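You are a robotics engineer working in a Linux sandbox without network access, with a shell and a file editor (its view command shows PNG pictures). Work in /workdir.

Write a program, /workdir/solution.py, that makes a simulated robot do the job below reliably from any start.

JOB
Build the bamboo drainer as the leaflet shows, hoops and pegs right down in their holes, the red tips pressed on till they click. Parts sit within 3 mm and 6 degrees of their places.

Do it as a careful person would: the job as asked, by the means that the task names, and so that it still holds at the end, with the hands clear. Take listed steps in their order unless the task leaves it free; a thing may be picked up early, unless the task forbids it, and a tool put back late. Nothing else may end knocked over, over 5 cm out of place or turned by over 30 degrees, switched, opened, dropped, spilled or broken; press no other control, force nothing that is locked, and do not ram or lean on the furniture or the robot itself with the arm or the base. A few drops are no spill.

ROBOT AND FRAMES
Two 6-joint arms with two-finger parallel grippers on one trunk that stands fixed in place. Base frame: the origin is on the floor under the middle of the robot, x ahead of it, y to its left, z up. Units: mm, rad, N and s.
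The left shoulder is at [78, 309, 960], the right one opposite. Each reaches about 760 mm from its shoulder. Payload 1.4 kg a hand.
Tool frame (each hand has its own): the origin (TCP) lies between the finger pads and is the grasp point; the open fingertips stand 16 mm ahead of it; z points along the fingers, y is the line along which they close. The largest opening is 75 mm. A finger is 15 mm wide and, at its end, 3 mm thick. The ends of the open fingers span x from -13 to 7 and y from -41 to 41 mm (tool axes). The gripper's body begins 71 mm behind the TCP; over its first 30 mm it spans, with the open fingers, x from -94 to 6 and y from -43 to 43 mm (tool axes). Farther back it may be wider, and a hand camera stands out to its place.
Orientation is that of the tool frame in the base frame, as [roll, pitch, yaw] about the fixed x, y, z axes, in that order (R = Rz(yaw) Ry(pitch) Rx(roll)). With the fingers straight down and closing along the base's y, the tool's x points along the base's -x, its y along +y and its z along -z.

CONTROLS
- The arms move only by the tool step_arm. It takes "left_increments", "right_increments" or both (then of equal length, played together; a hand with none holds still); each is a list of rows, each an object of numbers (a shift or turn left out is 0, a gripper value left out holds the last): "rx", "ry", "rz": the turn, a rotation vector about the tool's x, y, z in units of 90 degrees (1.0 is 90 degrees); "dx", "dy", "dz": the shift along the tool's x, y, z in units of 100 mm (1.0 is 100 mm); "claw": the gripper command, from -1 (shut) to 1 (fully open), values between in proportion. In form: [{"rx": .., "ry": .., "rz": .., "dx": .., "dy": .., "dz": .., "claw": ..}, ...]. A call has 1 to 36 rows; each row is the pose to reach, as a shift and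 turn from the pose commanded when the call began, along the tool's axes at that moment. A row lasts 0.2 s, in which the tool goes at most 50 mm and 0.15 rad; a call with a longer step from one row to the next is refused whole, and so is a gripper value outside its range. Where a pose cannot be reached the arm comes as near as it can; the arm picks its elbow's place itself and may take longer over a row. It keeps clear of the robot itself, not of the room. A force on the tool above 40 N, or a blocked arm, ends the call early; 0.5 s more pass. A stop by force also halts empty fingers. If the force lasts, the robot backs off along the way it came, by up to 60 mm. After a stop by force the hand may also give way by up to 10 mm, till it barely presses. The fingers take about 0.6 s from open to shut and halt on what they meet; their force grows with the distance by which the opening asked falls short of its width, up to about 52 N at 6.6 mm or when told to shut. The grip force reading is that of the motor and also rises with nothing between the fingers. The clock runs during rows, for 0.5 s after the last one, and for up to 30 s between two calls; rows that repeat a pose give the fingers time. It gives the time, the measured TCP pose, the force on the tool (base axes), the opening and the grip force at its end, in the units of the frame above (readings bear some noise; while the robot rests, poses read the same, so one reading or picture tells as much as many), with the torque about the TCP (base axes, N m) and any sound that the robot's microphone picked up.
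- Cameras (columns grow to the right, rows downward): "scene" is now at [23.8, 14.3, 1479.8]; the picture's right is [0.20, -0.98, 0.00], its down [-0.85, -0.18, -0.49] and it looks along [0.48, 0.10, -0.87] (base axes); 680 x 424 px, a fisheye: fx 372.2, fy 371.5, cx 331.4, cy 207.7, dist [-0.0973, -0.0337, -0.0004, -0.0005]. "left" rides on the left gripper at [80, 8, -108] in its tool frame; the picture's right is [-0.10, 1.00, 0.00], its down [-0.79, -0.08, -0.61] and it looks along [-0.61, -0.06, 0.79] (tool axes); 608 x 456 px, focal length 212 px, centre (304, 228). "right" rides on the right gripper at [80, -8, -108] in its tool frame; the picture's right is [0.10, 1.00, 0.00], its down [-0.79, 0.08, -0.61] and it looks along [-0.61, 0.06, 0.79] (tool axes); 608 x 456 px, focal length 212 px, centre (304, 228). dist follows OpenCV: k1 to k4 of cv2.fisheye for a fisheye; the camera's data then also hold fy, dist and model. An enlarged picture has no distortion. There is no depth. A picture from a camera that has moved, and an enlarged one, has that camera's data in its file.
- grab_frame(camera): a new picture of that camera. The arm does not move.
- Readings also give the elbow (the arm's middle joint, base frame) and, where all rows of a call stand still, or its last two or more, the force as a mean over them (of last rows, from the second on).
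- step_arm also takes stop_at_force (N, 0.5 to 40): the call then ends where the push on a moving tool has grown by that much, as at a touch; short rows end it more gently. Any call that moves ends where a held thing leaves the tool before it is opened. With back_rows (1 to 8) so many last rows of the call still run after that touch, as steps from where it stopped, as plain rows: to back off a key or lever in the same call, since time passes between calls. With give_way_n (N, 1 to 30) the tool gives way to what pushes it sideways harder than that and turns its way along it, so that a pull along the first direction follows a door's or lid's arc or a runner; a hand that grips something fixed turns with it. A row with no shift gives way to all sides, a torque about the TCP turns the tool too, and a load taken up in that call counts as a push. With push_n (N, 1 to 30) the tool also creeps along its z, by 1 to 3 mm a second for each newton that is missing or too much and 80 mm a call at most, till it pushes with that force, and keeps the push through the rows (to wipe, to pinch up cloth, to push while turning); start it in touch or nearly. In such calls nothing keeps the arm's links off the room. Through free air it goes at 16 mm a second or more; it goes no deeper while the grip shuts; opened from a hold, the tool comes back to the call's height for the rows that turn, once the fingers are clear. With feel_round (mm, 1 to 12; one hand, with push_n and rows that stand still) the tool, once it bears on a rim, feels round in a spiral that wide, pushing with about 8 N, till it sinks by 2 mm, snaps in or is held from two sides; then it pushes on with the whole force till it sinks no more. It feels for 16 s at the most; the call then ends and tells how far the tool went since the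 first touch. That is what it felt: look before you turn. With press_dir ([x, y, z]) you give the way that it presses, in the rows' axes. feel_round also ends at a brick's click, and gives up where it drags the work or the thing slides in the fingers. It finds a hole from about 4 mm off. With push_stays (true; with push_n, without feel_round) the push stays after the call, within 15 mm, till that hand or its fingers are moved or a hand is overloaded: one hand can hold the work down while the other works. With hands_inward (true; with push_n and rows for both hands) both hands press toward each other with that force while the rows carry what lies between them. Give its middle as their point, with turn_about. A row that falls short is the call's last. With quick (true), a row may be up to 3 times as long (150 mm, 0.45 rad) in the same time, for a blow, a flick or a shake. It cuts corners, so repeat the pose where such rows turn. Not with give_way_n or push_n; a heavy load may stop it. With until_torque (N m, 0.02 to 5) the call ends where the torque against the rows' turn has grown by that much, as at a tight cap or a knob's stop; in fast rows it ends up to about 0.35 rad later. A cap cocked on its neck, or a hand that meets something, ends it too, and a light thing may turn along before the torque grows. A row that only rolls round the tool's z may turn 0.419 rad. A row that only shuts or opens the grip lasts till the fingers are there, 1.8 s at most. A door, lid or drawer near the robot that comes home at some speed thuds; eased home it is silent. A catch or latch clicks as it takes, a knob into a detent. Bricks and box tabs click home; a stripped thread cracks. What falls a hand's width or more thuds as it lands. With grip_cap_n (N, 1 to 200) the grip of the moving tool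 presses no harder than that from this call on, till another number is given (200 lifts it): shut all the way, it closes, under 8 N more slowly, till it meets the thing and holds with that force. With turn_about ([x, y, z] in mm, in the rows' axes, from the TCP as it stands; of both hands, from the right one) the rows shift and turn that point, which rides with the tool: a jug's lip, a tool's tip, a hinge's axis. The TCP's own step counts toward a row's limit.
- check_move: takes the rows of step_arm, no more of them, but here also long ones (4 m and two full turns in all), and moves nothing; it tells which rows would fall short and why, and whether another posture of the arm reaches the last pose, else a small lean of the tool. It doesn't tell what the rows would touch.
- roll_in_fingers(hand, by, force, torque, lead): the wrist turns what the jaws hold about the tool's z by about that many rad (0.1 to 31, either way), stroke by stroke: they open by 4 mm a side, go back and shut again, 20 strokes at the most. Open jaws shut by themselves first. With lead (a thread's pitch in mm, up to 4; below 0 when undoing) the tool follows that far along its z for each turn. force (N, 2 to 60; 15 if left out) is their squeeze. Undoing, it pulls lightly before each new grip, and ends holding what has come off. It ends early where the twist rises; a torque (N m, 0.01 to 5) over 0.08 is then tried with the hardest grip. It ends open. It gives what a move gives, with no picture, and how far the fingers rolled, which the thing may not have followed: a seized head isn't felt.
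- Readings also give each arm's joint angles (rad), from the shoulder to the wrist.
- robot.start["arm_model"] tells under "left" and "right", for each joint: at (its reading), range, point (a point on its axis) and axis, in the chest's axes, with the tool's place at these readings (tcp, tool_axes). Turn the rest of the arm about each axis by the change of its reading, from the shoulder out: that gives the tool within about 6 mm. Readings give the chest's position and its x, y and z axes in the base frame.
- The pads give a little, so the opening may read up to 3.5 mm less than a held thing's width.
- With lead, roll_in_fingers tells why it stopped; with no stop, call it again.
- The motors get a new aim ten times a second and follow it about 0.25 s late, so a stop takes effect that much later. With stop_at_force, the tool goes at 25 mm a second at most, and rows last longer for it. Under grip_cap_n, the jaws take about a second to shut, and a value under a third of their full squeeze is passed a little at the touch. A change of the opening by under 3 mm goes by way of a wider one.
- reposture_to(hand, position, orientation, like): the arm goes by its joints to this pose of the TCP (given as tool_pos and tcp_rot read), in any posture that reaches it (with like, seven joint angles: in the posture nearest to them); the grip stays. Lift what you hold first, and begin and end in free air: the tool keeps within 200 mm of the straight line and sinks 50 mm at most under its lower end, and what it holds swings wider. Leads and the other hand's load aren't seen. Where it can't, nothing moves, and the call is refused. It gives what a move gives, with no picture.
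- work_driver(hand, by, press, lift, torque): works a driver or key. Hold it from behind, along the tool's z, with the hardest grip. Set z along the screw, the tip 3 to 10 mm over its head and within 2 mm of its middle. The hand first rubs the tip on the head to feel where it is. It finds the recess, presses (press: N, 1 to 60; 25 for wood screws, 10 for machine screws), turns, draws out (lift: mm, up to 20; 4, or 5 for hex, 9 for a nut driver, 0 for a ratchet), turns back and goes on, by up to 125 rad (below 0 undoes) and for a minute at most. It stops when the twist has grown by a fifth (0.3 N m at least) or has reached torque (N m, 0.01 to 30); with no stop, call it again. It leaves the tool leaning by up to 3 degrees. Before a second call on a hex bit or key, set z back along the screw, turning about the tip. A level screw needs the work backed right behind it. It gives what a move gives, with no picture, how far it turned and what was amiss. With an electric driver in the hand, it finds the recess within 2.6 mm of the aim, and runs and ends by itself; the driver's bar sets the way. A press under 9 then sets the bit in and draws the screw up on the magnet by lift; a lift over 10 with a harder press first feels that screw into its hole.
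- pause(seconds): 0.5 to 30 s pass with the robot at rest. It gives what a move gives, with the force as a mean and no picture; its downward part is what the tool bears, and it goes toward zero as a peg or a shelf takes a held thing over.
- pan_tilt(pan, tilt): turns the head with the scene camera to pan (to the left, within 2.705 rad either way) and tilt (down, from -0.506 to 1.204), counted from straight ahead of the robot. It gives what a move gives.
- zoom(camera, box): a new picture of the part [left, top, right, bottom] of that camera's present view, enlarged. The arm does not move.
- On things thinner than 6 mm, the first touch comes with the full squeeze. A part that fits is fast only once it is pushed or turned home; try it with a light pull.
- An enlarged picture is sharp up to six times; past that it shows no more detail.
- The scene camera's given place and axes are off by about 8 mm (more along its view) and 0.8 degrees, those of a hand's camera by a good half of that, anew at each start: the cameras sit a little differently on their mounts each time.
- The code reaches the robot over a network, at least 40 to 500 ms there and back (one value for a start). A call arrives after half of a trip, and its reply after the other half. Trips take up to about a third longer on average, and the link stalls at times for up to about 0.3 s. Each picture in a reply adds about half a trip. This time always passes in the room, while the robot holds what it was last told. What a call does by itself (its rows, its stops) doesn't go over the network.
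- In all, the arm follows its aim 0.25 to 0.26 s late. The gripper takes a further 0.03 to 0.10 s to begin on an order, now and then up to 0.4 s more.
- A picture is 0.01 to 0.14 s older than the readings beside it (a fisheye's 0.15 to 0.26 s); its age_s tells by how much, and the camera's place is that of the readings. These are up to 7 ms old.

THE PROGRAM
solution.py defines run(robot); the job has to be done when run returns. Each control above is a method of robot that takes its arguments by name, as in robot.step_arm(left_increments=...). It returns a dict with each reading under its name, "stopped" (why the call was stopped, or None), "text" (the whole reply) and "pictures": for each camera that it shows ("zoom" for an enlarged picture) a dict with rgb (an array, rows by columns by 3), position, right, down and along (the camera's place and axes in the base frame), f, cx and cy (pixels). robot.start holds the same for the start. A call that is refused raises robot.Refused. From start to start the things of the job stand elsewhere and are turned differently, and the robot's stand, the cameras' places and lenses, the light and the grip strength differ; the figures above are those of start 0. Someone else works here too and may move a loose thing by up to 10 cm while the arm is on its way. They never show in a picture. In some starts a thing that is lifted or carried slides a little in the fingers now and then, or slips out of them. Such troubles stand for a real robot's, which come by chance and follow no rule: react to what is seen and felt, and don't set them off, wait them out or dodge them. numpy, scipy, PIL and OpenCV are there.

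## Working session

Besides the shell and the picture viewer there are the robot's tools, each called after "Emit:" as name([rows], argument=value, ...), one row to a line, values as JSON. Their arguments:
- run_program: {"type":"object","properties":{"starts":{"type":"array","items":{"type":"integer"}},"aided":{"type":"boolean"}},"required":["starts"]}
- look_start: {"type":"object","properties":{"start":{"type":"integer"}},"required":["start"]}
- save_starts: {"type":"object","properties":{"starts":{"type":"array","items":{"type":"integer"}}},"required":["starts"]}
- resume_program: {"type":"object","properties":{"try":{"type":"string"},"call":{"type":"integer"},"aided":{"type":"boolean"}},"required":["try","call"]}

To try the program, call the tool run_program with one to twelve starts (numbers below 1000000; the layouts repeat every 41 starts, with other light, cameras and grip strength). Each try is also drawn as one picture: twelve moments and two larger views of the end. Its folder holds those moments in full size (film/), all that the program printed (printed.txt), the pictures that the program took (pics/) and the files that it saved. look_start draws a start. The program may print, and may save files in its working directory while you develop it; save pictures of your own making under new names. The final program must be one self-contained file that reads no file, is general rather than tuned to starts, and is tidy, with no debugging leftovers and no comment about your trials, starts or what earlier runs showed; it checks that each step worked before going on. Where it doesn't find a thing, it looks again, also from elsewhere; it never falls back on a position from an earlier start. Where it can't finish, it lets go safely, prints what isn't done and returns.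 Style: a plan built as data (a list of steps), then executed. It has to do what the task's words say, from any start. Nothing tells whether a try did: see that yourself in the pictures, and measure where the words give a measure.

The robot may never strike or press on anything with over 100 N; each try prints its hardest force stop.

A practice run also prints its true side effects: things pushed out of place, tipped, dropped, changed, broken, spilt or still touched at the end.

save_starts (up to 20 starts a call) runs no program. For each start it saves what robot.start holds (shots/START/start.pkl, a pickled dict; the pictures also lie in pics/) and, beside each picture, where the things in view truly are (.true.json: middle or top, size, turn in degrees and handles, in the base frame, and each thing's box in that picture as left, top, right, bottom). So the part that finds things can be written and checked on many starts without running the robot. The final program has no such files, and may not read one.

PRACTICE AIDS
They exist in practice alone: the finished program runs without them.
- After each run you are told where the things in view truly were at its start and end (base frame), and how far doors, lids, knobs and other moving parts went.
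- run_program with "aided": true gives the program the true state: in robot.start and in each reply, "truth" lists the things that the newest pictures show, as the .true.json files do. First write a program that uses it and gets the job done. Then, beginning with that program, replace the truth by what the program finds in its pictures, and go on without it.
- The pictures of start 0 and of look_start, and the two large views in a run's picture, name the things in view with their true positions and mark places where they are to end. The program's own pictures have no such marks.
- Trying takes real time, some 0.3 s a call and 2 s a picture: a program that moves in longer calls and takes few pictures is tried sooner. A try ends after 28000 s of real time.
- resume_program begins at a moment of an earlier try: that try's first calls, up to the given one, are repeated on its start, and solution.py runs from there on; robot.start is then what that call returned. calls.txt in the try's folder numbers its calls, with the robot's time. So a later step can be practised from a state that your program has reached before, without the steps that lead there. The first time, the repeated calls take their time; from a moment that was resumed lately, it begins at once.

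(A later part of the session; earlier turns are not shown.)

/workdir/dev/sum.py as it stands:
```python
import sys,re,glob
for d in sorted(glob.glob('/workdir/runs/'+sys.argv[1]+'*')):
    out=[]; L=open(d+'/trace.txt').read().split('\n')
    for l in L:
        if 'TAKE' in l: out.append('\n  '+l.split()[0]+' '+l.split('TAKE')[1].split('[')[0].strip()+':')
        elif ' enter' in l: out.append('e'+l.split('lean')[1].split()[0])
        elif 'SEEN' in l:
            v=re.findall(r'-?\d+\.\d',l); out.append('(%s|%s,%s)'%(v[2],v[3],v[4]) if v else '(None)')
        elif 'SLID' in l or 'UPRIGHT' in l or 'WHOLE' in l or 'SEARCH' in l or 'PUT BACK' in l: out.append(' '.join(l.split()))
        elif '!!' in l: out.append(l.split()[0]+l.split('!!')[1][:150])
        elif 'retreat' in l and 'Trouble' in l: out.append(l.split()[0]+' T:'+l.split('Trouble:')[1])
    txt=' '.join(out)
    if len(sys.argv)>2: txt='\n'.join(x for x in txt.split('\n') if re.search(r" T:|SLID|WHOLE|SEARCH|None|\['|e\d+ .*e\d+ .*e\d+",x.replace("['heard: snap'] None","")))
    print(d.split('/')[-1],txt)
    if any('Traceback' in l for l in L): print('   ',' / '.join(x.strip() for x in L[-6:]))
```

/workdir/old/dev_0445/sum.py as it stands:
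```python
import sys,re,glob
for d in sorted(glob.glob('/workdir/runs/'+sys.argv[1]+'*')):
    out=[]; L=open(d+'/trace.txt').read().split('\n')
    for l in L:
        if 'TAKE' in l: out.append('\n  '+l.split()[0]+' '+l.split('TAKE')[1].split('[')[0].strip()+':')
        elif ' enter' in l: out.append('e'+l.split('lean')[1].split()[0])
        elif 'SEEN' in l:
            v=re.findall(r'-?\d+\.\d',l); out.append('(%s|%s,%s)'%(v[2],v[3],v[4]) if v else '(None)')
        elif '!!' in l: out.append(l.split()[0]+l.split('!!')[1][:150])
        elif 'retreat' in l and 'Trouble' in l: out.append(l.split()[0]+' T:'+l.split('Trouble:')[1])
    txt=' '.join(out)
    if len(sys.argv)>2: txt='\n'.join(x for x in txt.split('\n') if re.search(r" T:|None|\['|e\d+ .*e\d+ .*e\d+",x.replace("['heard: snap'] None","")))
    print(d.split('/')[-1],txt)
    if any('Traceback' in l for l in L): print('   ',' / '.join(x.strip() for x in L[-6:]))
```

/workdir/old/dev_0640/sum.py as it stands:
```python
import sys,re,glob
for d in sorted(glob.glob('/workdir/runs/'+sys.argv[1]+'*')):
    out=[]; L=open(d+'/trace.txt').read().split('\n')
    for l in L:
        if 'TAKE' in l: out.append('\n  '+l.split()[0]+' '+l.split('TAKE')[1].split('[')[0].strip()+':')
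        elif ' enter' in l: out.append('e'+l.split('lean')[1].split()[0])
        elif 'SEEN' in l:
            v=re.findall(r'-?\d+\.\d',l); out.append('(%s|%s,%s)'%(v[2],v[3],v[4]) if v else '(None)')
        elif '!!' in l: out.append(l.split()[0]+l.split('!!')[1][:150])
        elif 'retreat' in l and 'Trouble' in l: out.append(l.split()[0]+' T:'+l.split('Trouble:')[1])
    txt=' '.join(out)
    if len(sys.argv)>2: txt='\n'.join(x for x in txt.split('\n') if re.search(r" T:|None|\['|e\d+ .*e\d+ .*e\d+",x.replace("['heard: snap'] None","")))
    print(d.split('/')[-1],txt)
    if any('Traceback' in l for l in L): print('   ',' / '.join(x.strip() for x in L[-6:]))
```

Emit:
run_program(starts=[13,55,58,41,44,45,46,48,49,50,57,59], aided=true)

```text
start 13: the program ran to its end; ended at 1342 s after 793 calls; force stops 0; side effects: none; picture: runs/028_start13/film.png
truly, at the start (base frame, mm): drainer base middle [427.0, 8.0, 758.0], turned 153.0 degrees; tall plate hoop middle [347.0, 346.0, 801.0], turned -90.0 degrees; tall plate hoop middle [347.0, 258.0, 801.0], turned -90.0 degrees; low plate hoop middle [347.0, 390.0, 783.0], turned -90.0 degrees; low plate hoop middle [347.0, 302.0, 783.0], turned -90.0 degrees; cutlery cup middle [453.0, 374.0, 805.0], turned 111.0 degrees; cup divider middle [492.0, 258.0, 815.0], turned -33.0 degrees; long cup peg middle [480.0, -228.0, 810.0], turned -72.0 degrees; long cup peg middle [502.0, -295.0, 810.0], turned -72.0 degrees; short cup peg middle [418.0, -249.0, 790.0], turned -72.0 degrees; short cup peg middle [440.0, -315.0, 790.0], turned -72.0 degrees; peg tip middle [357.0, -269.0, 770.0], turned 108.0 degrees; peg tip middle [379.0, -336.0, 770.0], turned 108.0 degrees; peg tip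 middle [307.0, -285.0, 770.0], turned 108.0 degrees; peg tip middle [343.0, -377.0, 770.0], turned 97.0 degrees; peg packing middle [410.0, -288.0, 750.0], turned -72.0 degrees
truly, at the end (base frame, mm): drainer base middle [427.0, 8.0, 758.0], turned 153.0 degrees; tall plate hoop middle [521.0, -41.0, 805.0], turned -27.0 degrees; tall plate hoop middle [552.0, -57.0, 805.0], turned -27.0 degrees; low plate hoop middle [465.0, -11.0, 787.0], turned -27.0 degrees; low plate hoop middle [494.0, -26.0, 787.0], turned 153.0 degrees; cutlery cup middle [316.0, 63.0, 810.0], turned 53.0 degrees; cup divider middle [315.0, 64.0, 824.0], turned -27.0 degrees; long cup peg middle [399.0, -36.0, 814.0], turned -47.0 degrees; long cup peg middle [340.0, -5.0, 814.0], turned 2.0 degrees; short cup peg middle [445.0, 53.0, 794.0], turned -8.0 degrees; short cup peg middle [385.0, 84.0, 794.0], turned -38.0 degrees; peg tip middle [399.0, -36.0, 883.0], turned 81.0 degrees; peg tip middle [445.0, 53.0, 843.0], turned 92.0 degrees; peg tip middle [340.0, -5.0, 883.0], turned -128.0 degrees; peg tip middle [385.0, 84.0, 843.0], turned 130.0 degrees
The drainer is built.

start 55: the program ran to its end; ended at 1080 s after 527 calls; force stops 0; side effects: none; picture: runs/028_start55/film.png
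truly, at the start (base frame, mm): drainer base middle [561.0, -21.0, 758.0], turned 97.0 degrees; tall plate hoop middle [524.0, 306.0, 801.0], turned -92.0 degrees; tall plate hoop middle [521.0, 218.0, 801.0], turned -92.0 degrees; low plate hoop middle [525.0, 350.0, 783.0], turned -92.0 degrees; low plate hoop middle [522.0, 262.0, 783.0], turned -92.0 degrees; cutlery cup middle [679.0, 343.0, 805.0], turned 91.0 degrees; cup divider middle [640.0, 264.0, 815.0], turned -60.0 degrees; short cup peg middle [551.0, -380.0, 790.0], turned -79.0 degrees; peg tip middle [464.0, -309.0, 770.0], turned -156.0 degrees; peg tip middle [500.0, -405.0, 770.0], turned -126.0 degrees; peg tip middle [422.0, -335.0, 770.0], turned 101.0 degrees; peg tip middle [436.0, -404.0, 770.0], turned 101.0 degrees; peg packing middle [524.0, -350.0, 750.0], turned -79.0 degrees; hoop packing middle [583.0, 282.0, 750.0], turned -92.0 degrees
truly, at the end (base frame, mm): drainer base middle [561.0, -21.0, 758.0], turned 97.0 degrees; tall plate hoop middle [579.0, -160.0, 805.0], turned -83.0 degrees; tall plate hoop middle [574.0, -126.0, 805.0], turned -83.0 degrees; low plate hoop middle [566.0, -62.0, 787.0], turned -83.0 degrees; low plate hoop middle [570.0, -94.0, 787.0], turned -83.0 degrees; cutlery cup middle [543.0, 102.0, 810.0], turned 78.0 degrees; cup divider middle [544.0, 102.0, 824.0], turned -83.0 degrees; long cup peg middle [500.0, 44.0, 814.0], turned -43.0 degrees; long cup peg middle [508.0, -22.0, 814.0], turned -43.0 degrees; short cup peg middle [536.0, -312.0, 790.0], turned -78.0 degrees; short cup peg middle [550.0, -380.0, 790.0], turned -78.0 degrees; peg tip middle [463.0, -310.0, 770.0], turned -156.0 degrees; peg tip middle [499.0, -405.0, 770.0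], turned -125.0 degrees; peg tip middle [422.0, -335.0, 770.0], turned 102.0 degrees; peg tip middle [436.0, -404.0, 770.0], turned 102.0 degrees
Once more: neither hand can bring the short peg to its place.
Once more: neither hand can bring the short peg to its place.
Once more: neither hand can bring the short peg to its place.
Once more: neither hand can bring the short peg to its place.
Once more: neither hand can bring the short peg to its place.
Once more: neither hand can bring the short peg to its place.
Once more: neither hand can bring the short peg to its place.
Stopped: neither hand can bring the short peg to its place.
Not done: step 7, a short peg.
Not done: step 7, a short peg.
Not done: step 8, a red tip.
Not done: step 8, a red tip.
Not done: step 8, a red tip.
Not done: step 8, a red tip.

start 58: the program ran to its end; ended at 1367 s after 822 calls; force stops 0; side effects: none; picture: runs/028_start58/film.png
truly, at the start (base frame, mm): drainer base middle [479.0, -111.0, 758.0], turned -91.0 degrees; tall plate hoop middle [419.0, 209.0, 801.0], turned -80.0 degrees; tall plate hoop middle [434.0, 122.0, 801.0], turned -80.0 degrees; low plate hoop middle [411.0, 252.0, 783.0], turned -80.0 degrees; low plate hoop middle [427.0, 166.0, 783.0], turned -80.0 degrees; cutlery cup middle [522.0, 226.0, 805.0], turned 29.0 degrees; cup divider middle [581.0, 141.0, 815.0], turned -81.0 degrees; long cup peg middle [545.0, -412.0, 810.0], turned -90.0 degrees; long cup peg middle [545.0, -482.0, 810.0], turned -90.0 degrees; short cup peg middle [480.0, -412.0, 790.0], turned -90.0 degrees; short cup peg middle [480.0, -482.0, 790.0], turned -90.0 degrees; peg tip middle [415.0, -411.0, 770.0], turned 90.0 degrees; peg tip middle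 [415.0, -481.0, 770.0], turned 90.0 degrees; peg tip middle [363.0, -411.0, 770.0], turned 90.0 degrees; peg tip middle [363.0, -481.0, 770.0], turned 90.0 degrees; peg packing middle [460.0, -446.0, 750.0], turned -90.0 degrees
truly, at the end (base frame, mm): drainer base middle [479.0, -111.0, 758.0], turned -91.0 degrees; tall plate hoop middle [480.0, -5.0, 805.0], turned -91.0 degrees; tall plate hoop middle [480.0, 29.0, 805.0], turned -91.0 degrees; low plate hoop middle [480.0, -37.0, 787.0], turned -91.0 degrees; low plate hoop middle [479.0, -69.0, 787.0], turned -91.0 degrees; cutlery cup middle [479.0, -234.0, 810.0], turned 20.0 degrees; cup divider middle [480.0, -235.0, 824.0], turned -91.0 degrees; long cup peg middle [530.0, -116.0, 814.0], turned -60.0 degrees; long cup peg middle [530.0, -183.0, 814.0], turned -60.0 degrees; short cup peg middle [430.0, -115.0, 794.0], turned 169.0 degrees; short cup peg middle [430.0, -182.0, 794.0], turned 19.0 degrees; peg tip middle [530.0, -183.0, 883.0], turned 159.0 degrees; peg tip middle [530.0, -116.0, 883.0], turned 99.0 degrees; peg tip middle [430.0, -115.0, 843.0], turned 149.0 degrees; peg tip middle [430.0, -182.0, 843.0], turned -140.0 degrees; peg packing middle [457.0, -446.0, 750.0], turned -90.0 degrees
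Once more: the hand does not see the base where it was.
The drainer is built.

start 41: the program ran to its end; ended at 1713 s after 882 calls; force stops 0; side effects: none; picture: runs/028_start41/film.png
truly, at the start (base frame, mm): drainer base middle [499.0, -68.0, 758.0], turned 95.0 degrees; tall plate hoop middle [504.0, 266.0, 801.0], turned -85.0 degrees; tall plate hoop middle [511.0, 178.0, 801.0], turned -85.0 degrees; low plate hoop middle [500.0, 310.0, 783.0], turned -85.0 degrees; low plate hoop middle [507.0, 222.0, 783.0], turned -85.0 degrees; cutlery cup middle [636.0, 300.0, 805.0], turned -85.0 degrees; cup divider middle [674.0, 231.0, 815.0], turned 85.0 degrees; long cup peg middle [591.0, -359.0, 810.0], turned -99.0 degrees; long cup peg middle [581.0, -428.0, 810.0], turned -99.0 degrees; short cup peg middle [527.0, -349.0, 790.0], turned -99.0 degrees; short cup peg middle [517.0, -418.0, 790.0], turned -99.0 degrees; peg tip middle [463.0, -339.0, 770.0], turned 81.0 degrees; peg tip middle [452.0, -408.0, 770.0], turned 81.0 degrees; peg tip middle [377.0, -402.0, 770.0], turned 131.0 degrees; peg packing middle [502.0, -381.0, 750.0], turned -99.0 degrees; hoop packing middle [565.0, 249.0, 750.0], turned -85.0 degrees
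truly, at the end (base frame, mm): drainer base middle [500.0, -68.0, 758.0], turned 95.0 degrees; tall plate hoop middle [513.0, -208.0, 805.0], turned -85.0 degrees; tall plate hoop middle [510.0, -175.0, 805.0], turned -85.0 degrees; low plate hoop middle [504.0, -110.0, 787.0], turned -85.0 degrees; low plate hoop middle [507.0, -142.0, 787.0], turned -85.0 degrees; cutlery cup middle [486.0, 55.0, 810.0], turned -120.0 degrees; cup divider middle [487.0, 54.0, 824.0], turned 6.0 degrees; long cup peg middle [441.0, -1.0, 814.0], turned -55.0 degrees; long cup peg middle [447.0, -69.0, 814.0], turned -55.0 degrees; short cup peg middle [540.0, 8.0, 794.0], turned -34.0 degrees; short cup peg middle [547.0, -59.0, 794.0], turned -38.0 degrees; peg tip middle [547.0, -59.0, 843.0], turned 168.0 degrees; peg tip middle [447.0, -69.0, 883.0], turned -91.0 degrees; peg tip middle [441.0, -1.0, 883.0], turned 157.0 degrees
Once more: the hand does not see the red tip where it was.
The drainer is built.

start 44: the program ran to its end; ended at 1278 s after 696 calls; force stops 0; side effects: none; picture: runs/028_start44/film.png
truly, at the start (base frame, mm): drainer base middle [485.0, -18.0, 758.0], turned -108.0 degrees; tall plate hoop middle [384.0, 311.0, 801.0], turned -86.0 degrees; tall plate hoop middle [391.0, 224.0, 801.0], turned -86.0 degrees; low plate hoop middle [380.0, 355.0, 783.0], turned -86.0 degrees; low plate hoop middle [387.0, 268.0, 783.0], turned -86.0 degrees; cutlery cup middle [547.0, 326.0, 805.0], turned -176.0 degrees; cup divider middle [524.0, 255.0, 815.0], turned -86.0 degrees; long cup peg middle [546.0, -300.0, 810.0], turned -90.0 degrees; long cup peg middle [547.0, -370.0, 810.0], turned -90.0 degrees; short cup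 peg middle [481.0, -301.0, 790.0], turned -90.0 degrees; short cup peg middle [482.0, -371.0, 790.0], turned -90.0 degrees; peg tip middle [416.0, -301.0, 770.0], turned 90.0 degrees; peg tip middle [417.0, -371.0, 770.0], turned 90.0 degrees; peg tip middle [364.0, -301.0, 770.0], turned 90.0 degrees; peg tip middle [382.0, -366.0, 770.0], turned 63.0 degrees; hoop packing middle [445.0, 294.0, 750.0], turned -86.0 degrees
truly, at the end (base frame, mm): drainer base middle [485.0, -18.0, 758.0], turned -108.0 degrees; tall plate hoop middle [527.0, 113.0, 805.0], turned -108.0 degrees; tall plate hoop middle [518.0, 83.0, 805.0], turned -108.0 degrees; low plate hoop middle [498.0, 22.0, 787.0], turned -108.0 degrees; low plate hoop middle [508.0, 52.0, 787.0], turned -108.0 degrees; cutlery cup middle [450.0, -137.0, 810.0], turned 107.0 degrees; cup divider middle [451.0, -138.0, 824.0], turned -108.0 degrees; long cup peg middle [534.0, -39.0, 814.0], turned -58.0 degrees; long cup peg middle [513.0, -103.0, 814.0], turned -59.0 degrees; short cup peg middle [438.0, -8.0, 794.0], turned -38.0 degrees; short cup peg middle [418.0, -72.0, 794.0], turned 143.0 degrees; peg tip middle [534.0, -39.0, 883.0], turned 163.0 degrees; peg tip middle [513.0, -103.0, 883.0], turned 103.0 degrees; peg tip middle [438.0, -8.0, 843.0], turned 153.0 degrees; peg tip middle [418.0, -72.0, 843.0], turned 136.0 degrees
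The drainer is built.

start 45: the program ran to its end; ended at 1245 s after 747 calls; force stops 0; side effects: none; picture: runs/028_start45/film.png
truly, at the start (base frame, mm): drainer base middle [486.0, 113.0, 758.0], turned -164.0 degrees; tall plate hoop middle [414.0, 424.0, 801.0], turned -91.0 degrees; tall plate hoop middle [413.0, 336.0, 801.0], turned -91.0 degrees; low plate hoop middle [415.0, 468.0, 783.0], turned -91.0 degrees; low plate hoop middle [414.0, 380.0, 783.0], turned -91.0 degrees; cutlery cup middle [549.0, 446.0, 805.0], turned -91.0 degrees; cup divider middle [509.0, 345.0, 815.0], turned 116.0 degrees; long cup peg middle [571.0, -179.0, 810.0], turned -97.0 degrees; long cup peg middle [563.0, -248.0, 810.0], turned -97.0 degrees; short cup peg middle [506.0, -171.0, 790.0], turned -97.0 degrees; short cup peg middle [498.0, -241.0, 790.0], turned -97.0 degrees; peg tip middle [442.0, -163.0, 770.0], turned 83.0 degrees; peg tip middle [458.0, -259.0, 770.0], turned 1.0 degrees; peg tip middle [404.0, -146.0, 770.0], turned -36.0 degrees; peg tip middle [382.0, -227.0, 770.0], turned 83.0 degrees; hoop packing middle [474.0, 401.0, 750.0], turned -91.0 degrees
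truly, at the end (base frame, mm): drainer base middle [486.0, 113.0, 758.0], turned -164.0 degrees; tall plate hoop middle [618.0, 151.0, 805.0], turned -164.0 degrees; tall plate hoop middle [588.0, 142.0, 805.0], turned -164.0 degrees; low plate hoop middle [557.0, 134.0, 787.0], turned -164.0 degrees; low plate hoop middle [526.0, 125.0, 787.0], turned -164.0 degrees; cutlery cup middle [367.0, 77.0, 810.0], turned -143.0 degrees; cup divider middle [367.0, 77.0, 824.0], turned 106.0 degrees; long cup peg middle [431.0, 43.0, 814.0], turned -44.0 degrees; long cup peg middle [496.0, 62.0, 814.0], turned -64.0 degrees; short cup peg middle [468.0, 157.0, 794.0], turned -63.0 degrees; short cup peg middle [403.0, 139.0, 794.0], turned -18.0 degrees; peg tip middle [468.0, 157.0, 843.0], turned 170.0 degrees; peg tip middle [496.0, 62.0, 883.0], turned -22.0 degrees; peg tip middle [403.0, 139.0, 843.0], turned -60.0 degrees; peg tip middle [431.0, 43.0, 883.0], turned 140.0 degrees
Once more: the hand does not see the cup where it was.
The drainer is built.

start 46: the program ran to its end; ended at 1522 s after 748 calls; force stops 0; side effects: none; picture: runs/028_start46/film.png
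truly, at the start (base frame, mm): drainer base middle [422.0, 27.0, 758.0], turned -23.0 degrees; tall plate hoop middle [358.0, 356.0, 801.0], turned -75.0 degrees; tall plate hoop middle [380.0, 271.0, 801.0], turned -75.0 degrees; low plate hoop middle [346.0, 399.0, 783.0], turned -75.0 degrees; low plate hoop middle [369.0, 314.0, 783.0], turned -75.0 degrees; cutlery cup middle [438.0, 421.0, 805.0], turned 111.0 degrees; cup divider middle [505.0, 326.0, 815.0], turned -75.0 degrees; long cup peg middle [484.0, -258.0, 810.0], turned -85.0 degrees; long cup peg middle [489.0, -328.0, 810.0], turned -85.0 degrees; short cup peg middle [419.0, -263.0, 790.0], turned -85.0 degrees; short cup peg middle [425.0, -333.0, 790.0], turned -85.0 degrees; peg tip middle [339.0, -239.0, 770.0], turned 110.0 degrees; peg tip middle [360.0, -338.0, 770.0], turned 95.0 degrees; peg tip middle [289.0, -266.0, 770.0], turned 94.0 degrees; peg tip middle [308.0, -342.0, 770.0], turned 95.0 degrees; peg packing middle [402.0, -300.0, 750.0], turned -85.0 degrees
truly, at the end (base frame, mm): drainer base middle [422.0, 27.0, 758.0], turned -23.0 degrees; tall plate hoop middle [325.0, 69.0, 805.0], turned 157.0 degrees; tall plate hoop middle [295.0, 82.0, 805.0], turned 156.0 degrees; low plate hoop middle [383.0, 44.0, 787.0], turned 157.0 degrees; low plate hoop middle [354.0, 57.0, 787.0], turned 156.0 degrees; cutlery cup middle [537.0, -20.0, 810.0], turned 19.0 degrees; cup divider middle [538.0, -19.0, 824.0], turned -114.0 degrees; long cup peg middle [447.0, 73.0, 814.0], turned -44.0 degrees; long cup peg middle [508.0, 47.0, 814.0], turned -55.0 degrees; short cup peg middle [469.0, -45.0, 794.0], turned -34.0 degrees; short cup peg middle [407.0, -19.0, 794.0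], turned -103.0 degrees; peg tip middle [447.0, 73.0, 883.0], turned 78.0 degrees; peg tip middle [508.0, 47.0, 883.0], turned -157.0 degrees; peg tip middle [332.0, -322.0, 770.0], turned 63.0 degrees; peg tip middle [469.0, -45.0, 843.0], turned 81.0 degrees
Once more: the hand does not see the red tip where it was.
ValueError: zero-size array to reduction operation minimum which has no identity

start 48: the program ran to its end; ended at 1284 s after 752 calls; force stops 0; side effects: none; picture: runs/028_start48/film.png
truly, at the start (base frame, mm): drainer base middle [499.0, 1.0, 758.0], turned -93.0 degrees; tall plate hoop middle [387.0, 317.0, 801.0], turned -91.0 degrees; tall plate hoop middle [386.0, 229.0, 801.0], turned -91.0 degrees; low plate hoop middle [388.0, 361.0, 783.0], turned -91.0 degrees; low plate hoop middle [387.0, 273.0, 783.0], turned -91.0 degrees; cutlery cup middle [523.0, 338.0, 805.0], turned -91.0 degrees; cup divider middle [490.0, 257.0, 815.0], turned 34.0 degrees; long cup peg middle [502.0, -264.0, 810.0], turned -90.0 degrees; long cup peg middle [501.0, -334.0, 810.0], turned -90.0 degrees; short cup peg middle [437.0, -263.0, 790.0], turned -90.0 degrees; short cup peg middle [436.0, -333.0, 790.0], turned -90.0 degrees; peg tip middle [385.0, -247.0, 770.0], turned 115.0 degrees; peg tip middle [398.0, -333.0, 770.0], turned -4.0 degrees; peg tip middle [320.0, -262.0, 770.0], turned 90.0 degrees; peg tip middle [319.0, -332.0, 770.0], turned 90.0 degrees; peg packing middle [417.0, -298.0, 750.0], turned -90.0 degrees
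truly, at the end (base frame, mm): drainer base middle [499.0, 1.0, 758.0], turned -93.0 degrees; tall plate hoop middle [505.0, 139.0, 805.0], turned -93.0 degrees; tall plate hoop middle [504.0, 107.0, 805.0], turned -93.0 degrees; low plate hoop middle [501.0, 43.0, 787.0], turned -93.0 degrees; low plate hoop middle [503.0, 75.0, 787.0], turned -93.0 degrees; cutlery cup middle [496.0, -124.0, 810.0], turned -114.0 degrees; cup divider middle [496.0, -124.0, 824.0], turned -3.0 degrees; long cup peg middle [548.0, -73.0, 814.0], turned -93.0 degrees; long cup peg middle [551.0, -7.0, 814.0], turned -52.0 degrees; short cup peg middle [451.0, -2.0, 794.0], turned -38.0 degrees; short cup peg middle [448.0, -69.0, 794.0], turned 7.0 degrees; peg tip middle [548.0, -73.0, 883.0], turned 72.0 degrees; peg tip middle [551.0, -7.0, 883.0], turned -25.0 degrees; peg tip middle [451.0, -2.0, 843.0], turned -82.0 degrees; peg tip middle [448.0, -69.0, 843.0], turned -142.0 degrees
The drainer is built.

start 49: the program ran to its end; ended at 1481 s after 745 calls; force stops 0; side effects: none; picture: runs/028_start49/film.png
truly, at the start (base frame, mm): drainer base middle [358.0, -18.0, 758.0], turned 76.0 degrees; tall plate hoop middle [332.0, 317.0, 801.0], turned -95.0 degrees; tall plate hoop middle [325.0, 229.0, 801.0], turned -95.0 degrees; low plate hoop middle [335.0, 361.0, 783.0], turned -95.0 degrees; low plate hoop middle [328.0, 273.0, 783.0], turned -95.0 degrees; cutlery cup middle [468.0, 329.0, 805.0], turned -95.0 degrees; cup divider middle [461.0, 239.0, 815.0], turned -95.0 degrees; long cup peg middle [426.0, -282.0, 810.0], turned -75.0 degrees; long cup peg middle [444.0, -350.0, 810.0], turned -75.0 degrees; short cup peg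 middle [363.0, -299.0, 790.0], turned -75.0 degrees; short cup peg middle [381.0, -367.0, 790.0], turned -75.0 degrees; peg tip middle [309.0, -282.0, 770.0], turned 41.0 degrees; peg tip middle [309.0, -395.0, 770.0], turned 72.0 degrees; peg tip middle [250.0, -303.0, 770.0], turned -154.0 degrees; peg tip middle [268.0, -397.0, 770.0], turned 105.0 degrees; peg packing middle [353.0, -338.0, 750.0], turned -75.0 degrees
truly, at the end (base frame, mm): drainer base middle [358.0, -18.0, 758.0], turned 76.0 degrees; tall plate hoop middle [332.0, -121.0, 805.0], turned -104.0 degrees; tall plate hoop middle [325.0, -152.0, 805.0], turned -104.0 degrees; low plate hoop middle [348.0, -59.0, 787.0], turned -104.0 degrees; low plate hoop middle [340.0, -90.0, 787.0], turned -104.0 degrees; cutlery cup middle [388.0, 102.0, 810.0], turned -128.0 degrees; cup divider middle [389.0, 102.0, 824.0], turned -104.0 degrees; long cup peg middle [326.0, 65.0, 814.0], turned 146.0 degrees; long cup peg middle [309.0, 0.0, 814.0], turned -54.0 degrees; short cup peg middle [423.0, 40.0, 794.0], turned 134.0 degrees; short cup peg middle [406.0, -25.0, 794.0], turned -176.0 degrees; peg tip middle [423.0, 40.0, 843.0], turned 38.0 degrees; peg tip middle [326.0, 65.0, 883.0], turned -22.0 degrees; peg tip middle [309.0, 0.0, 883.0], turned 153.0 degrees; peg tip middle [406.0, -25.0, 843.0], turned 62.0 degrees; peg packing middle [354.0, -338.0, 750.0], turned -75.0 degrees
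The drainer is built.

start 50: the program ran to its end; ended at 1145 s after 714 calls; force stops 0; side effects: none; picture: runs/028_start50/film.png
truly, at the start (base frame, mm): drainer base middle [430.0, -61.0, 758.0], turned -7.0 degrees; tall plate hoop middle [375.0, 230.0, 801.0], turned -105.0 degrees; tall plate hoop middle [353.0, 145.0, 801.0], turned -105.0 degrees; low plate hoop middle [386.0, 272.0, 783.0], turned -105.0 degrees; low plate hoop middle [364.0, 187.0, 783.0], turned -105.0 degrees; cutlery cup middle [520.0, 213.0, 805.0], turned -60.0 degrees; cup divider middle [467.0, 112.0, 815.0], turned -156.0 degrees; long cup peg middle [486.0, -287.0, 810.0], turned -83.0 degrees; long cup peg middle [494.0, -356.0, 810.0], turned -83.0 degrees; short cup peg middle [422.0, -295.0, 790.0], turned -83.0 degrees; short cup peg middle [430.0, -364.0, 790.0], turned -83.0 degrees; peg tip middle [385.0, -297.0, 770.0], turned -180.0 degrees; peg tip middle [365.0, -372.0, 770.0], turned 97.0 degrees; peg tip middle [305.0, -309.0, 770.0], turned 97.0 degrees; peg tip middle [314.0, -378.0, 770.0], turned 97.0 degrees; hoop packing middle [428.0, 193.0, 750.0], turned -105.0 degrees
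truly, at the end (base frame, mm): drainer base middle [430.0, -61.0, 758.0], turned -7.0 degrees; tall plate hoop middle [324.0, -48.0, 805.0], turned 173.0 degrees; tall plate hoop middle [293.0, -44.0, 805.0], turned 173.0 degrees; low plate hoop middle [388.0, -56.0, 787.0], turned 173.0 degrees; low plate hoop middle [356.0, -52.0, 787.0], turned 173.0 degrees; cutlery cup middle [552.0, -75.0, 810.0], turned -115.0 degrees; cup divider middle [552.0, -75.0, 824.0], turned 177.0 degrees; long cup peg middle [508.0, -19.0, 814.0], turned -47.0 degrees; long cup peg middle [441.0, -10.0, 814.0], turned -40.0 degrees; short cup peg middle [428.0, -109.0, 794.0], turned -117.0 degrees; short cup peg middle [495.0, -118.0, 794.0], turned -64.0 degrees; peg tip middle [508.0, -19.0, 883.0], turned -87.0 degrees; peg tip middle [428.0, -109.0, 843.0], turned 120.0 degrees; peg tip middle [495.0, -118.0, 843.0], turned 71.0 degrees; peg tip middle [441.0, -10.0, 883.0], turned 100.0 degrees
The drainer is built.

start 57: the program ran to its end; ended at 1151 s after 670 calls; force stops 0; side effects: none; picture: runs/028_start57/film.png
truly, at the start (base frame, mm): drainer base middle [419.0, 35.0, 758.0], turned -81.0 degrees; tall plate hoop middle [338.0, 371.0, 801.0], turned -91.0 degrees; tall plate hoop middle [336.0, 283.0, 801.0], turned -91.0 degrees; low plate hoop middle [339.0, 415.0, 783.0], turned -91.0 degrees; low plate hoop middle [337.0, 327.0, 783.0], turned -91.0 degrees; cutlery cup middle [474.0, 392.0, 805.0], turned -91.0 degrees; cup divider middle [502.0, 303.0, 815.0], turned 114.0 degrees; long cup peg middle [479.0, -208.0, 810.0], turned -91.0 degrees; long cup peg middle [478.0, -278.0, 810.0], turned -91.0 degrees; short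 cup peg middle [414.0, -207.0, 790.0], turned -91.0 degrees; short cup peg middle [413.0, -277.0, 790.0], turned -91.0 degrees; peg tip middle [373.0, -210.0, 770.0], turned 143.0 degrees; peg tip middle [353.0, -301.0, 770.0], turned 125.0 degrees; peg tip middle [292.0, -179.0, 770.0], turned 2.0 degrees; peg tip middle [296.0, -276.0, 770.0], turned 89.0 degrees; peg packing middle [394.0, -242.0, 750.0], turned -91.0 degrees
truly, at the end (base frame, mm): drainer base middle [419.0, 35.0, 758.0], turned -81.0 degrees; tall plate hoop middle [398.0, 172.0, 805.0], turned -81.0 degrees; tall plate hoop middle [403.0, 140.0, 805.0], turned -81.0 degrees; low plate hoop middle [408.0, 109.0, 787.0], turned -81.0 degrees; low plate hoop middle [413.0, 77.0, 787.0], turned -81.0 degrees; cutlery cup middle [440.0, -87.0, 810.0], turned -140.0 degrees; cup divider middle [440.0, -89.0, 824.0], turned 99.0 degrees; long cup peg middle [482.0, -28.0, 814.0], turned -81.0 degrees; long cup peg middle [472.0, 39.0, 814.0], turned -48.0 degrees; short cup peg middle [383.0, -43.0, 794.0], turned 8.0 degrees; short cup peg middle [373.0, 23.0, 794.0], turned -131.0 degrees; peg tip middle [472.0, 39.0, 883.0], turned 102.0 degrees; peg tip middle [482.0, -28.0, 883.0], turned -167.0 degrees; peg tip middle [373.0, 23.0, 843.0], turned 121.0 degrees; peg tip middle [383.0, -43.0, 843.0], turned -152.0 degrees
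The drainer is built.

start 59: the program ran to its end; ended at 1315 s after 765 calls; force stops 0; side effects: none; picture: runs/028_start59/film.png
truly, at the start (base frame, mm): drainer base middle [490.0, -132.0, 758.0], turned 11.0 degrees; tall plate hoop middle [409.0, 190.0, 801.0], turned -93.0 degrees; tall plate hoop middle [404.0, 102.0, 801.0], turned -93.0 degrees; low plate hoop middle [411.0, 234.0, 783.0], turned -93.0 degrees; low plate hoop middle [407.0, 146.0, 783.0], turned -93.0 degrees; cutlery cup middle [520.0, 203.0, 805.0], turned -68.0 degrees; cup divider middle [540.0, 116.0, 815.0], turned -93.0 degrees; long cup peg middle [530.0, -378.0, 810.0], turned -84.0 degrees; long cup peg middle [538.0, -447.0, 810.0], turned -84.0 degrees; short cup peg middle [465.0, -385.0, 790.0], turned -84.0 degrees; short cup peg middle [473.0, -454.0, 790.0], turned -84.0 degrees; peg tip middle [401.0, -392.0, 770.0], turned 96.0 degrees; peg tip middle [408.0, -461.0, 770.0], turned 96.0 degrees; peg tip middle [349.0, -398.0, 770.0], turned 96.0 degrees; peg tip middle [360.0, -496.0, 770.0], turned 96.0 degrees; peg packing middle [449.0, -422.0, 750.0], turned -84.0 degrees
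truly, at the end (base frame, mm): drainer base middle [490.0, -132.0, 758.0], turned 11.0 degrees; tall plate hoop middle [386.0, -153.0, 805.0], turned -169.0 degrees; tall plate hoop middle [356.0, -159.0, 805.0], turned -169.0 degrees; low plate hoop middle [417.0, -147.0, 787.0], turned -169.0 degrees; low plate hoop middle [449.0, -140.0, 787.0], turned -169.0 degrees; cutlery cup middle [610.0, -105.0, 810.0], turned -125.0 degrees; cup divider middle [612.0, -106.0, 824.0], turned -78.0 degrees; long cup peg middle [551.0, -67.0, 814.0], turned -21.0 degrees; long cup peg middle [485.0, -80.0, 814.0], turned -39.0 degrees; short cup peg middle [570.0, -165.0, 794.0], turned 112.0 degrees; short cup peg middle [504.0, -178.0, 794.0], turned 138.0 degrees; peg tip middle [504.0, -178.0, 843.0], turned 108.0 degrees; peg tip middle [551.0, -67.0, 883.0], turned 89.0 degrees; peg tip middle [485.0, -80.0, 883.0], turned -31.0 degrees; peg packing middle [451.0, -420.0, 750.0], turned -83.0 degrees
The drainer is built.
```

```bash
cd /workdir; ls dev; wc -l dev/*.py | tail -50; cp -r dev old/dev_0930
```

```text
arm.py
build.sh
bundle.py
bundle2.py
bundle3.py
cal1.py
cal10.py
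cal2.py
cal3.py
cal4.py
cal5.py
cal6.py
cal7.py
cal8.py
cal9.py
calib.py
core.py
dbg.py
depth1.py
depth2.py
dry.py
ed.py
err.py
exp_cal.py
exp_close.py
exp_feel.py
exp_grip.py
exp_micro.py
exp_rep.py
exp_spiral.py
exp_survey.py
fake.py
feas.py
fing.py
fov.py
geo1.py
geo2.py
geo3.py
geo4.py
geo5.py
geo6.py
geo7.py
gripgrid.py
hand.py
head.py
held.py
held2.py
inseat.py
job.py
kin0.py
lean.py
lean2.py
lib.py
logs.py
micro.py
micro2.py
mini.py
mont.py
obs1.pkl
order.txt
ov.py
parts.py
planner.py
play.py
plot.py
rad.py
rec.py
seen.py
settles.py
skills.py
slide1.py
slide2.py
slide3.py
solids.py
stiff.py
stiff2.py
sum.py
survey.py
sv.py
synth.py
t1.py
t2.py
t5.py
t6.py
tiles.py
tr.sh
tries.py
v1.py
v2.py
v3.py
v4.py
vision.py
    11 dev/geo6.py
    18 dev/geo7.py
    20 dev/gripgrid.py
    23 dev/hand.py
     9 dev/head.py
    32 dev/held.py
    36 dev/held2.py
    21 dev/inseat.py
   121 dev/job.py
    22 dev/kin0.py
    19 dev/lean.py
    17 dev/lean2.py
     5 dev/lib.py
     8 dev/logs.py
     6 dev/micro.py
    12 dev/micro2.py
    30 dev/mini.py
    19 dev/mont.py
    12 dev/ov.py
   112 dev/parts.py
   142 dev/planner.py
    32 dev/play.py
     9 dev/plot.py
    22 dev/rad.py
    30 dev/rec.py
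    23 dev/seen.py
    11 dev/settles.py
   354 dev/skills.py
    20 dev/slide1.py
    11 dev/slide2.py
    16 dev/slide3.py
   192 dev/solids.py
    28 dev/stiff.py
    17 dev/stiff2.py
    15 dev/sum.py
   327 dev/survey.py
    14 dev/sv.py
    54 dev/synth.py
     8 dev/t1.py
     4 dev/t2.py
    16 dev/t5.py
    12 dev/t6.py
     7 dev/tiles.py
     9 dev/tries.py
    11 dev/v1.py
    16 dev/v2.py
    15 dev/v3.py
    14 dev/v4.py
   165 dev/vision.py
  3498 total
```

```bash
cd /workdir; cat /tmp/synth0 | tail -40; echo; cat /tmp/synth1 | tail -40; ps aux | grep synth | head
```

```text
0 0 [506. -80.] 87 [] 1s
0 1 [500. -45.] -91 [] 3s
0 2 [487. -78.] -90 [] 3s
0 3 [478. -81.] 90 [] 2s
1 0 [509.  -3.] 50 [] 2s
1 1 [502.  11.] -138 [] 2s
1 2 [489. -12.] -44 [] 4s
1 3 [493.  16.] 143 [] 4s
2 0 [422.  24.] -177 [] 4s
2 1 [450. -11.] 8 [] 2s
Traceback (most recent call last):
  File "/workdir/dev/synth.py", line 53, in <module>
    t0=time.time(); b=bench_for(s,v,np.random.default_rng(s*4+v),moved); o=play(b,arms)
                                                                           ~~~~^^^^^^^^
  File "/workdir/dev/synth.py", line 40, in play
    try: h,place=choose(b,arms,step.kind,goal)
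                 ~~~~~~^^^^^^^^^^^^^^^^^^^^^^^
  File "/workdir/dev/job.py", line 61, in choose
    handler = group and handler_for(bench, arms, group, goal)
                        ~~~~~~~~~~~^^^^^^^^^^^^^^^^^^^^^^^^^^
  File "/workdir/dev/job.py", line 44, in handler_for
    found = cheapest_grasp([bench.site(arm, part, part.place) for part in parts], bench.site(arm, parts[0], place))
  File "/workdir/dev/planner.py", line 131, in cheapest_grasp
    cost[waiting[0]] += sites[waiting[0][0]].room_cost(tools[waiting[0]], waiting[0][0] == 0)
                        ~~~~~~~~~~~~~~~~~~~~~~~~~~~~~~^^^^^^^^^^^^^^^^^^^^^^^^^^^^^^^^^^^^^^^
  File "/workdir/dev/planner.py", line 98, in room_cost
    room = min(clearance(shell + shut, loaded, self.balls).min(), clearance(shell + wide, empty, self.balls).min(),
               ~~~~~~~~~^^^^^^^^^^^^^^^^^^^^^^^^^^^^^^^^^^
  File "/workdir/dev/solids.py", line 181, in clearance
    return best.min(1)
           ~~~~~~~~^^^
ValueError: zero-size array to reduction operation minimum which has no identity

0 0 [506. -80.] 87 [] 1s
0 1 [500. -45.] -91 [] 3s
0 2 [487. -78.] -90 [] 3s
0 3 [478. -81.] 90 [] 3s
1 0 [509.  -3.] 50 [] 2s
1 1 [502.  11.] -138 [] 1s
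1 2 [489. -12.] -44 [] 4s
1 3 [493.  16.] 143 [] 4s
2 0 [422.  24.] -177 [] 4s
Traceback (most recent call last):
  File "/workdir/dev/synth.py", line 53, in <module>
    t0=time.time(); b=bench_for(s,v,np.random.default_rng(s*4+v),moved); o=play(b,arms)
                                                                           ~~~~^^^^^^^^
  File "/workdir/dev/synth.py", line 40, in play
    try: h,place=choose(b,arms,step.kind,goal)
                 ~~~~~~^^^^^^^^^^^^^^^^^^^^^^^
  File "/workdir/dev/job.py", line 61, in choose
    handler = group and handler_for(bench, arms, group, goal)
                        ~~~~~~~~~~~^^^^^^^^^^^^^^^^^^^^^^^^^^
  File "/workdir/dev/job.py", line 44, in handler_for
    found = cheapest_grasp([bench.site(arm, part, part.place) for part in parts], bench.site(arm, parts[0], place))
  File "/workdir/dev/planner.py", line 131, in cheapest_grasp
    cost[waiting[0]] += sites[waiting[0][0]].room_cost(tools[waiting[0]], waiting[0][0] == 0)
                        ~~~~~~~~~~~~~~~~~~~~~~~~~~~~~~^^^^^^^^^^^^^^^^^^^^^^^^^^^^^^^^^^^^^^^
  File "/workdir/dev/planner.py", line 98, in room_cost
    room = min(clearance(shell + shut, loaded, self.balls).min(), clearance(shell + wide, empty, self.balls).min(),
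               ~~~~~~~~~^^^^^^^^^^^^^^^^^^^^^^^^^^^^^^^^^^
  File "/workdir/dev/solids.py", line 181, in clearance
    return best.min(1)
           ~~~~~~~~^^^
ValueError: zero-size array to reduction operation minimum which has no identity
agent     8391  0.0  0.0   4320  2684 ?        S    08:49   0:00 grep synth
```

```bash
cd /workdir; python3 dev/sum.py 028 x
```

```text
028_start13   90 tall hoop: e29 e30 127 SLID [2.0 0.7 -2.3][5.0 3.1 1.1] sup 0.59 134 SLID [-2.3 -0.3 2.6][0.3 5.7 -1.0] sup 0.91 (2.4|0.5,0.5) (-1.8|0.9,1.8) 161 UPRIGHT (-0.4|-0.9,-2.2) 168 UPRIGHT (-0.2|1.0,1.6) 176 UPRIGHT (-0.2|1.1,1.6) 
028_start41   133 tall hoop: e44 e45 171 SLID [3.9 -1.2 -1.3][5.9 0.4 0.6] sup 0.82 e48 e49 237 SLID [-4.3 2.4 2.1][2.3 1.4 -2.2] sup 0.93 (-0.4|3.0,0.2) (-0.9|2.9,0.1) 259 UPRIGHT (-0.4|-1.9,-0.2) 269 UPRIGHT (-0.5|-1.4,-0.2) 276 UPRIGHT (-0.4|1.6,0.1) 
  698 red tip: 704 T: the hand does not see the red tip where it was 708 SEARCH red tip 130.0 Arm [523 -405 773][0.0 0.0 1.0] 
028_start44 
028_start45   285 cup: 289 T: the hand does not see the cup where it was 294 SEARCH cup 130.0 Arm [478 406 797][0.0 0.0 1.0] 
028_start46   735 red tip: 741 T: the hand does not see the red tip where it was 744 SEARCH red tip 130.0 Arm [334 -322 759][0.0 0.0 1.0]
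028_start48 
028_start49   146 tall hoop: 157 SLID [1.0 0.5 3.1][1.3 -0.2 0.3] sup 0.90 e16 (-0.0|0.2,-0.1) (-0.5|-0.2,-0.1) 
028_start50 
028_start55   165 tall hoop: e51 e50 e52 (0.3|0.3,0.3) (-0.6|0.1,-0.1) 
  475 long peg: e31 (-1.3|-0.8,1.6) (-0.8|-0.2,0.3) 514 T: neither hand can bring the short peg to its place 516 T: neither hand can bring the short peg to its place 518 T: neither hand can bring the short peg to its place 520 T: neither hand can bring the short peg to its place 522 T: neither hand can bring the short peg to its place 524 T: neither hand can bring the short peg to its place 526 T: neither hand can bring the short peg to its place 528 T: neither hand can bring the short peg to its place
028_start57   269 cup: 284 SLID [-0.1 0.0 -3.3][-0.6 -0.4 -0.2] sup 0.88 e30 (0.2|0.1,-0.0) (0.1|-0.1,0.1) 
028_start58   210 low hoop: e26 e27 e27 e27 e29 e28 (2.6|0.2,0.4) (0.2|-0.0,-0.1) 
  423 divider: 439 T: the hand does not see the base where it was e61 (None) (1.4|0.0,-0.2) 
028_start59   367 divider: e61 (None) (-0.5|-0.2,0.2) 
```

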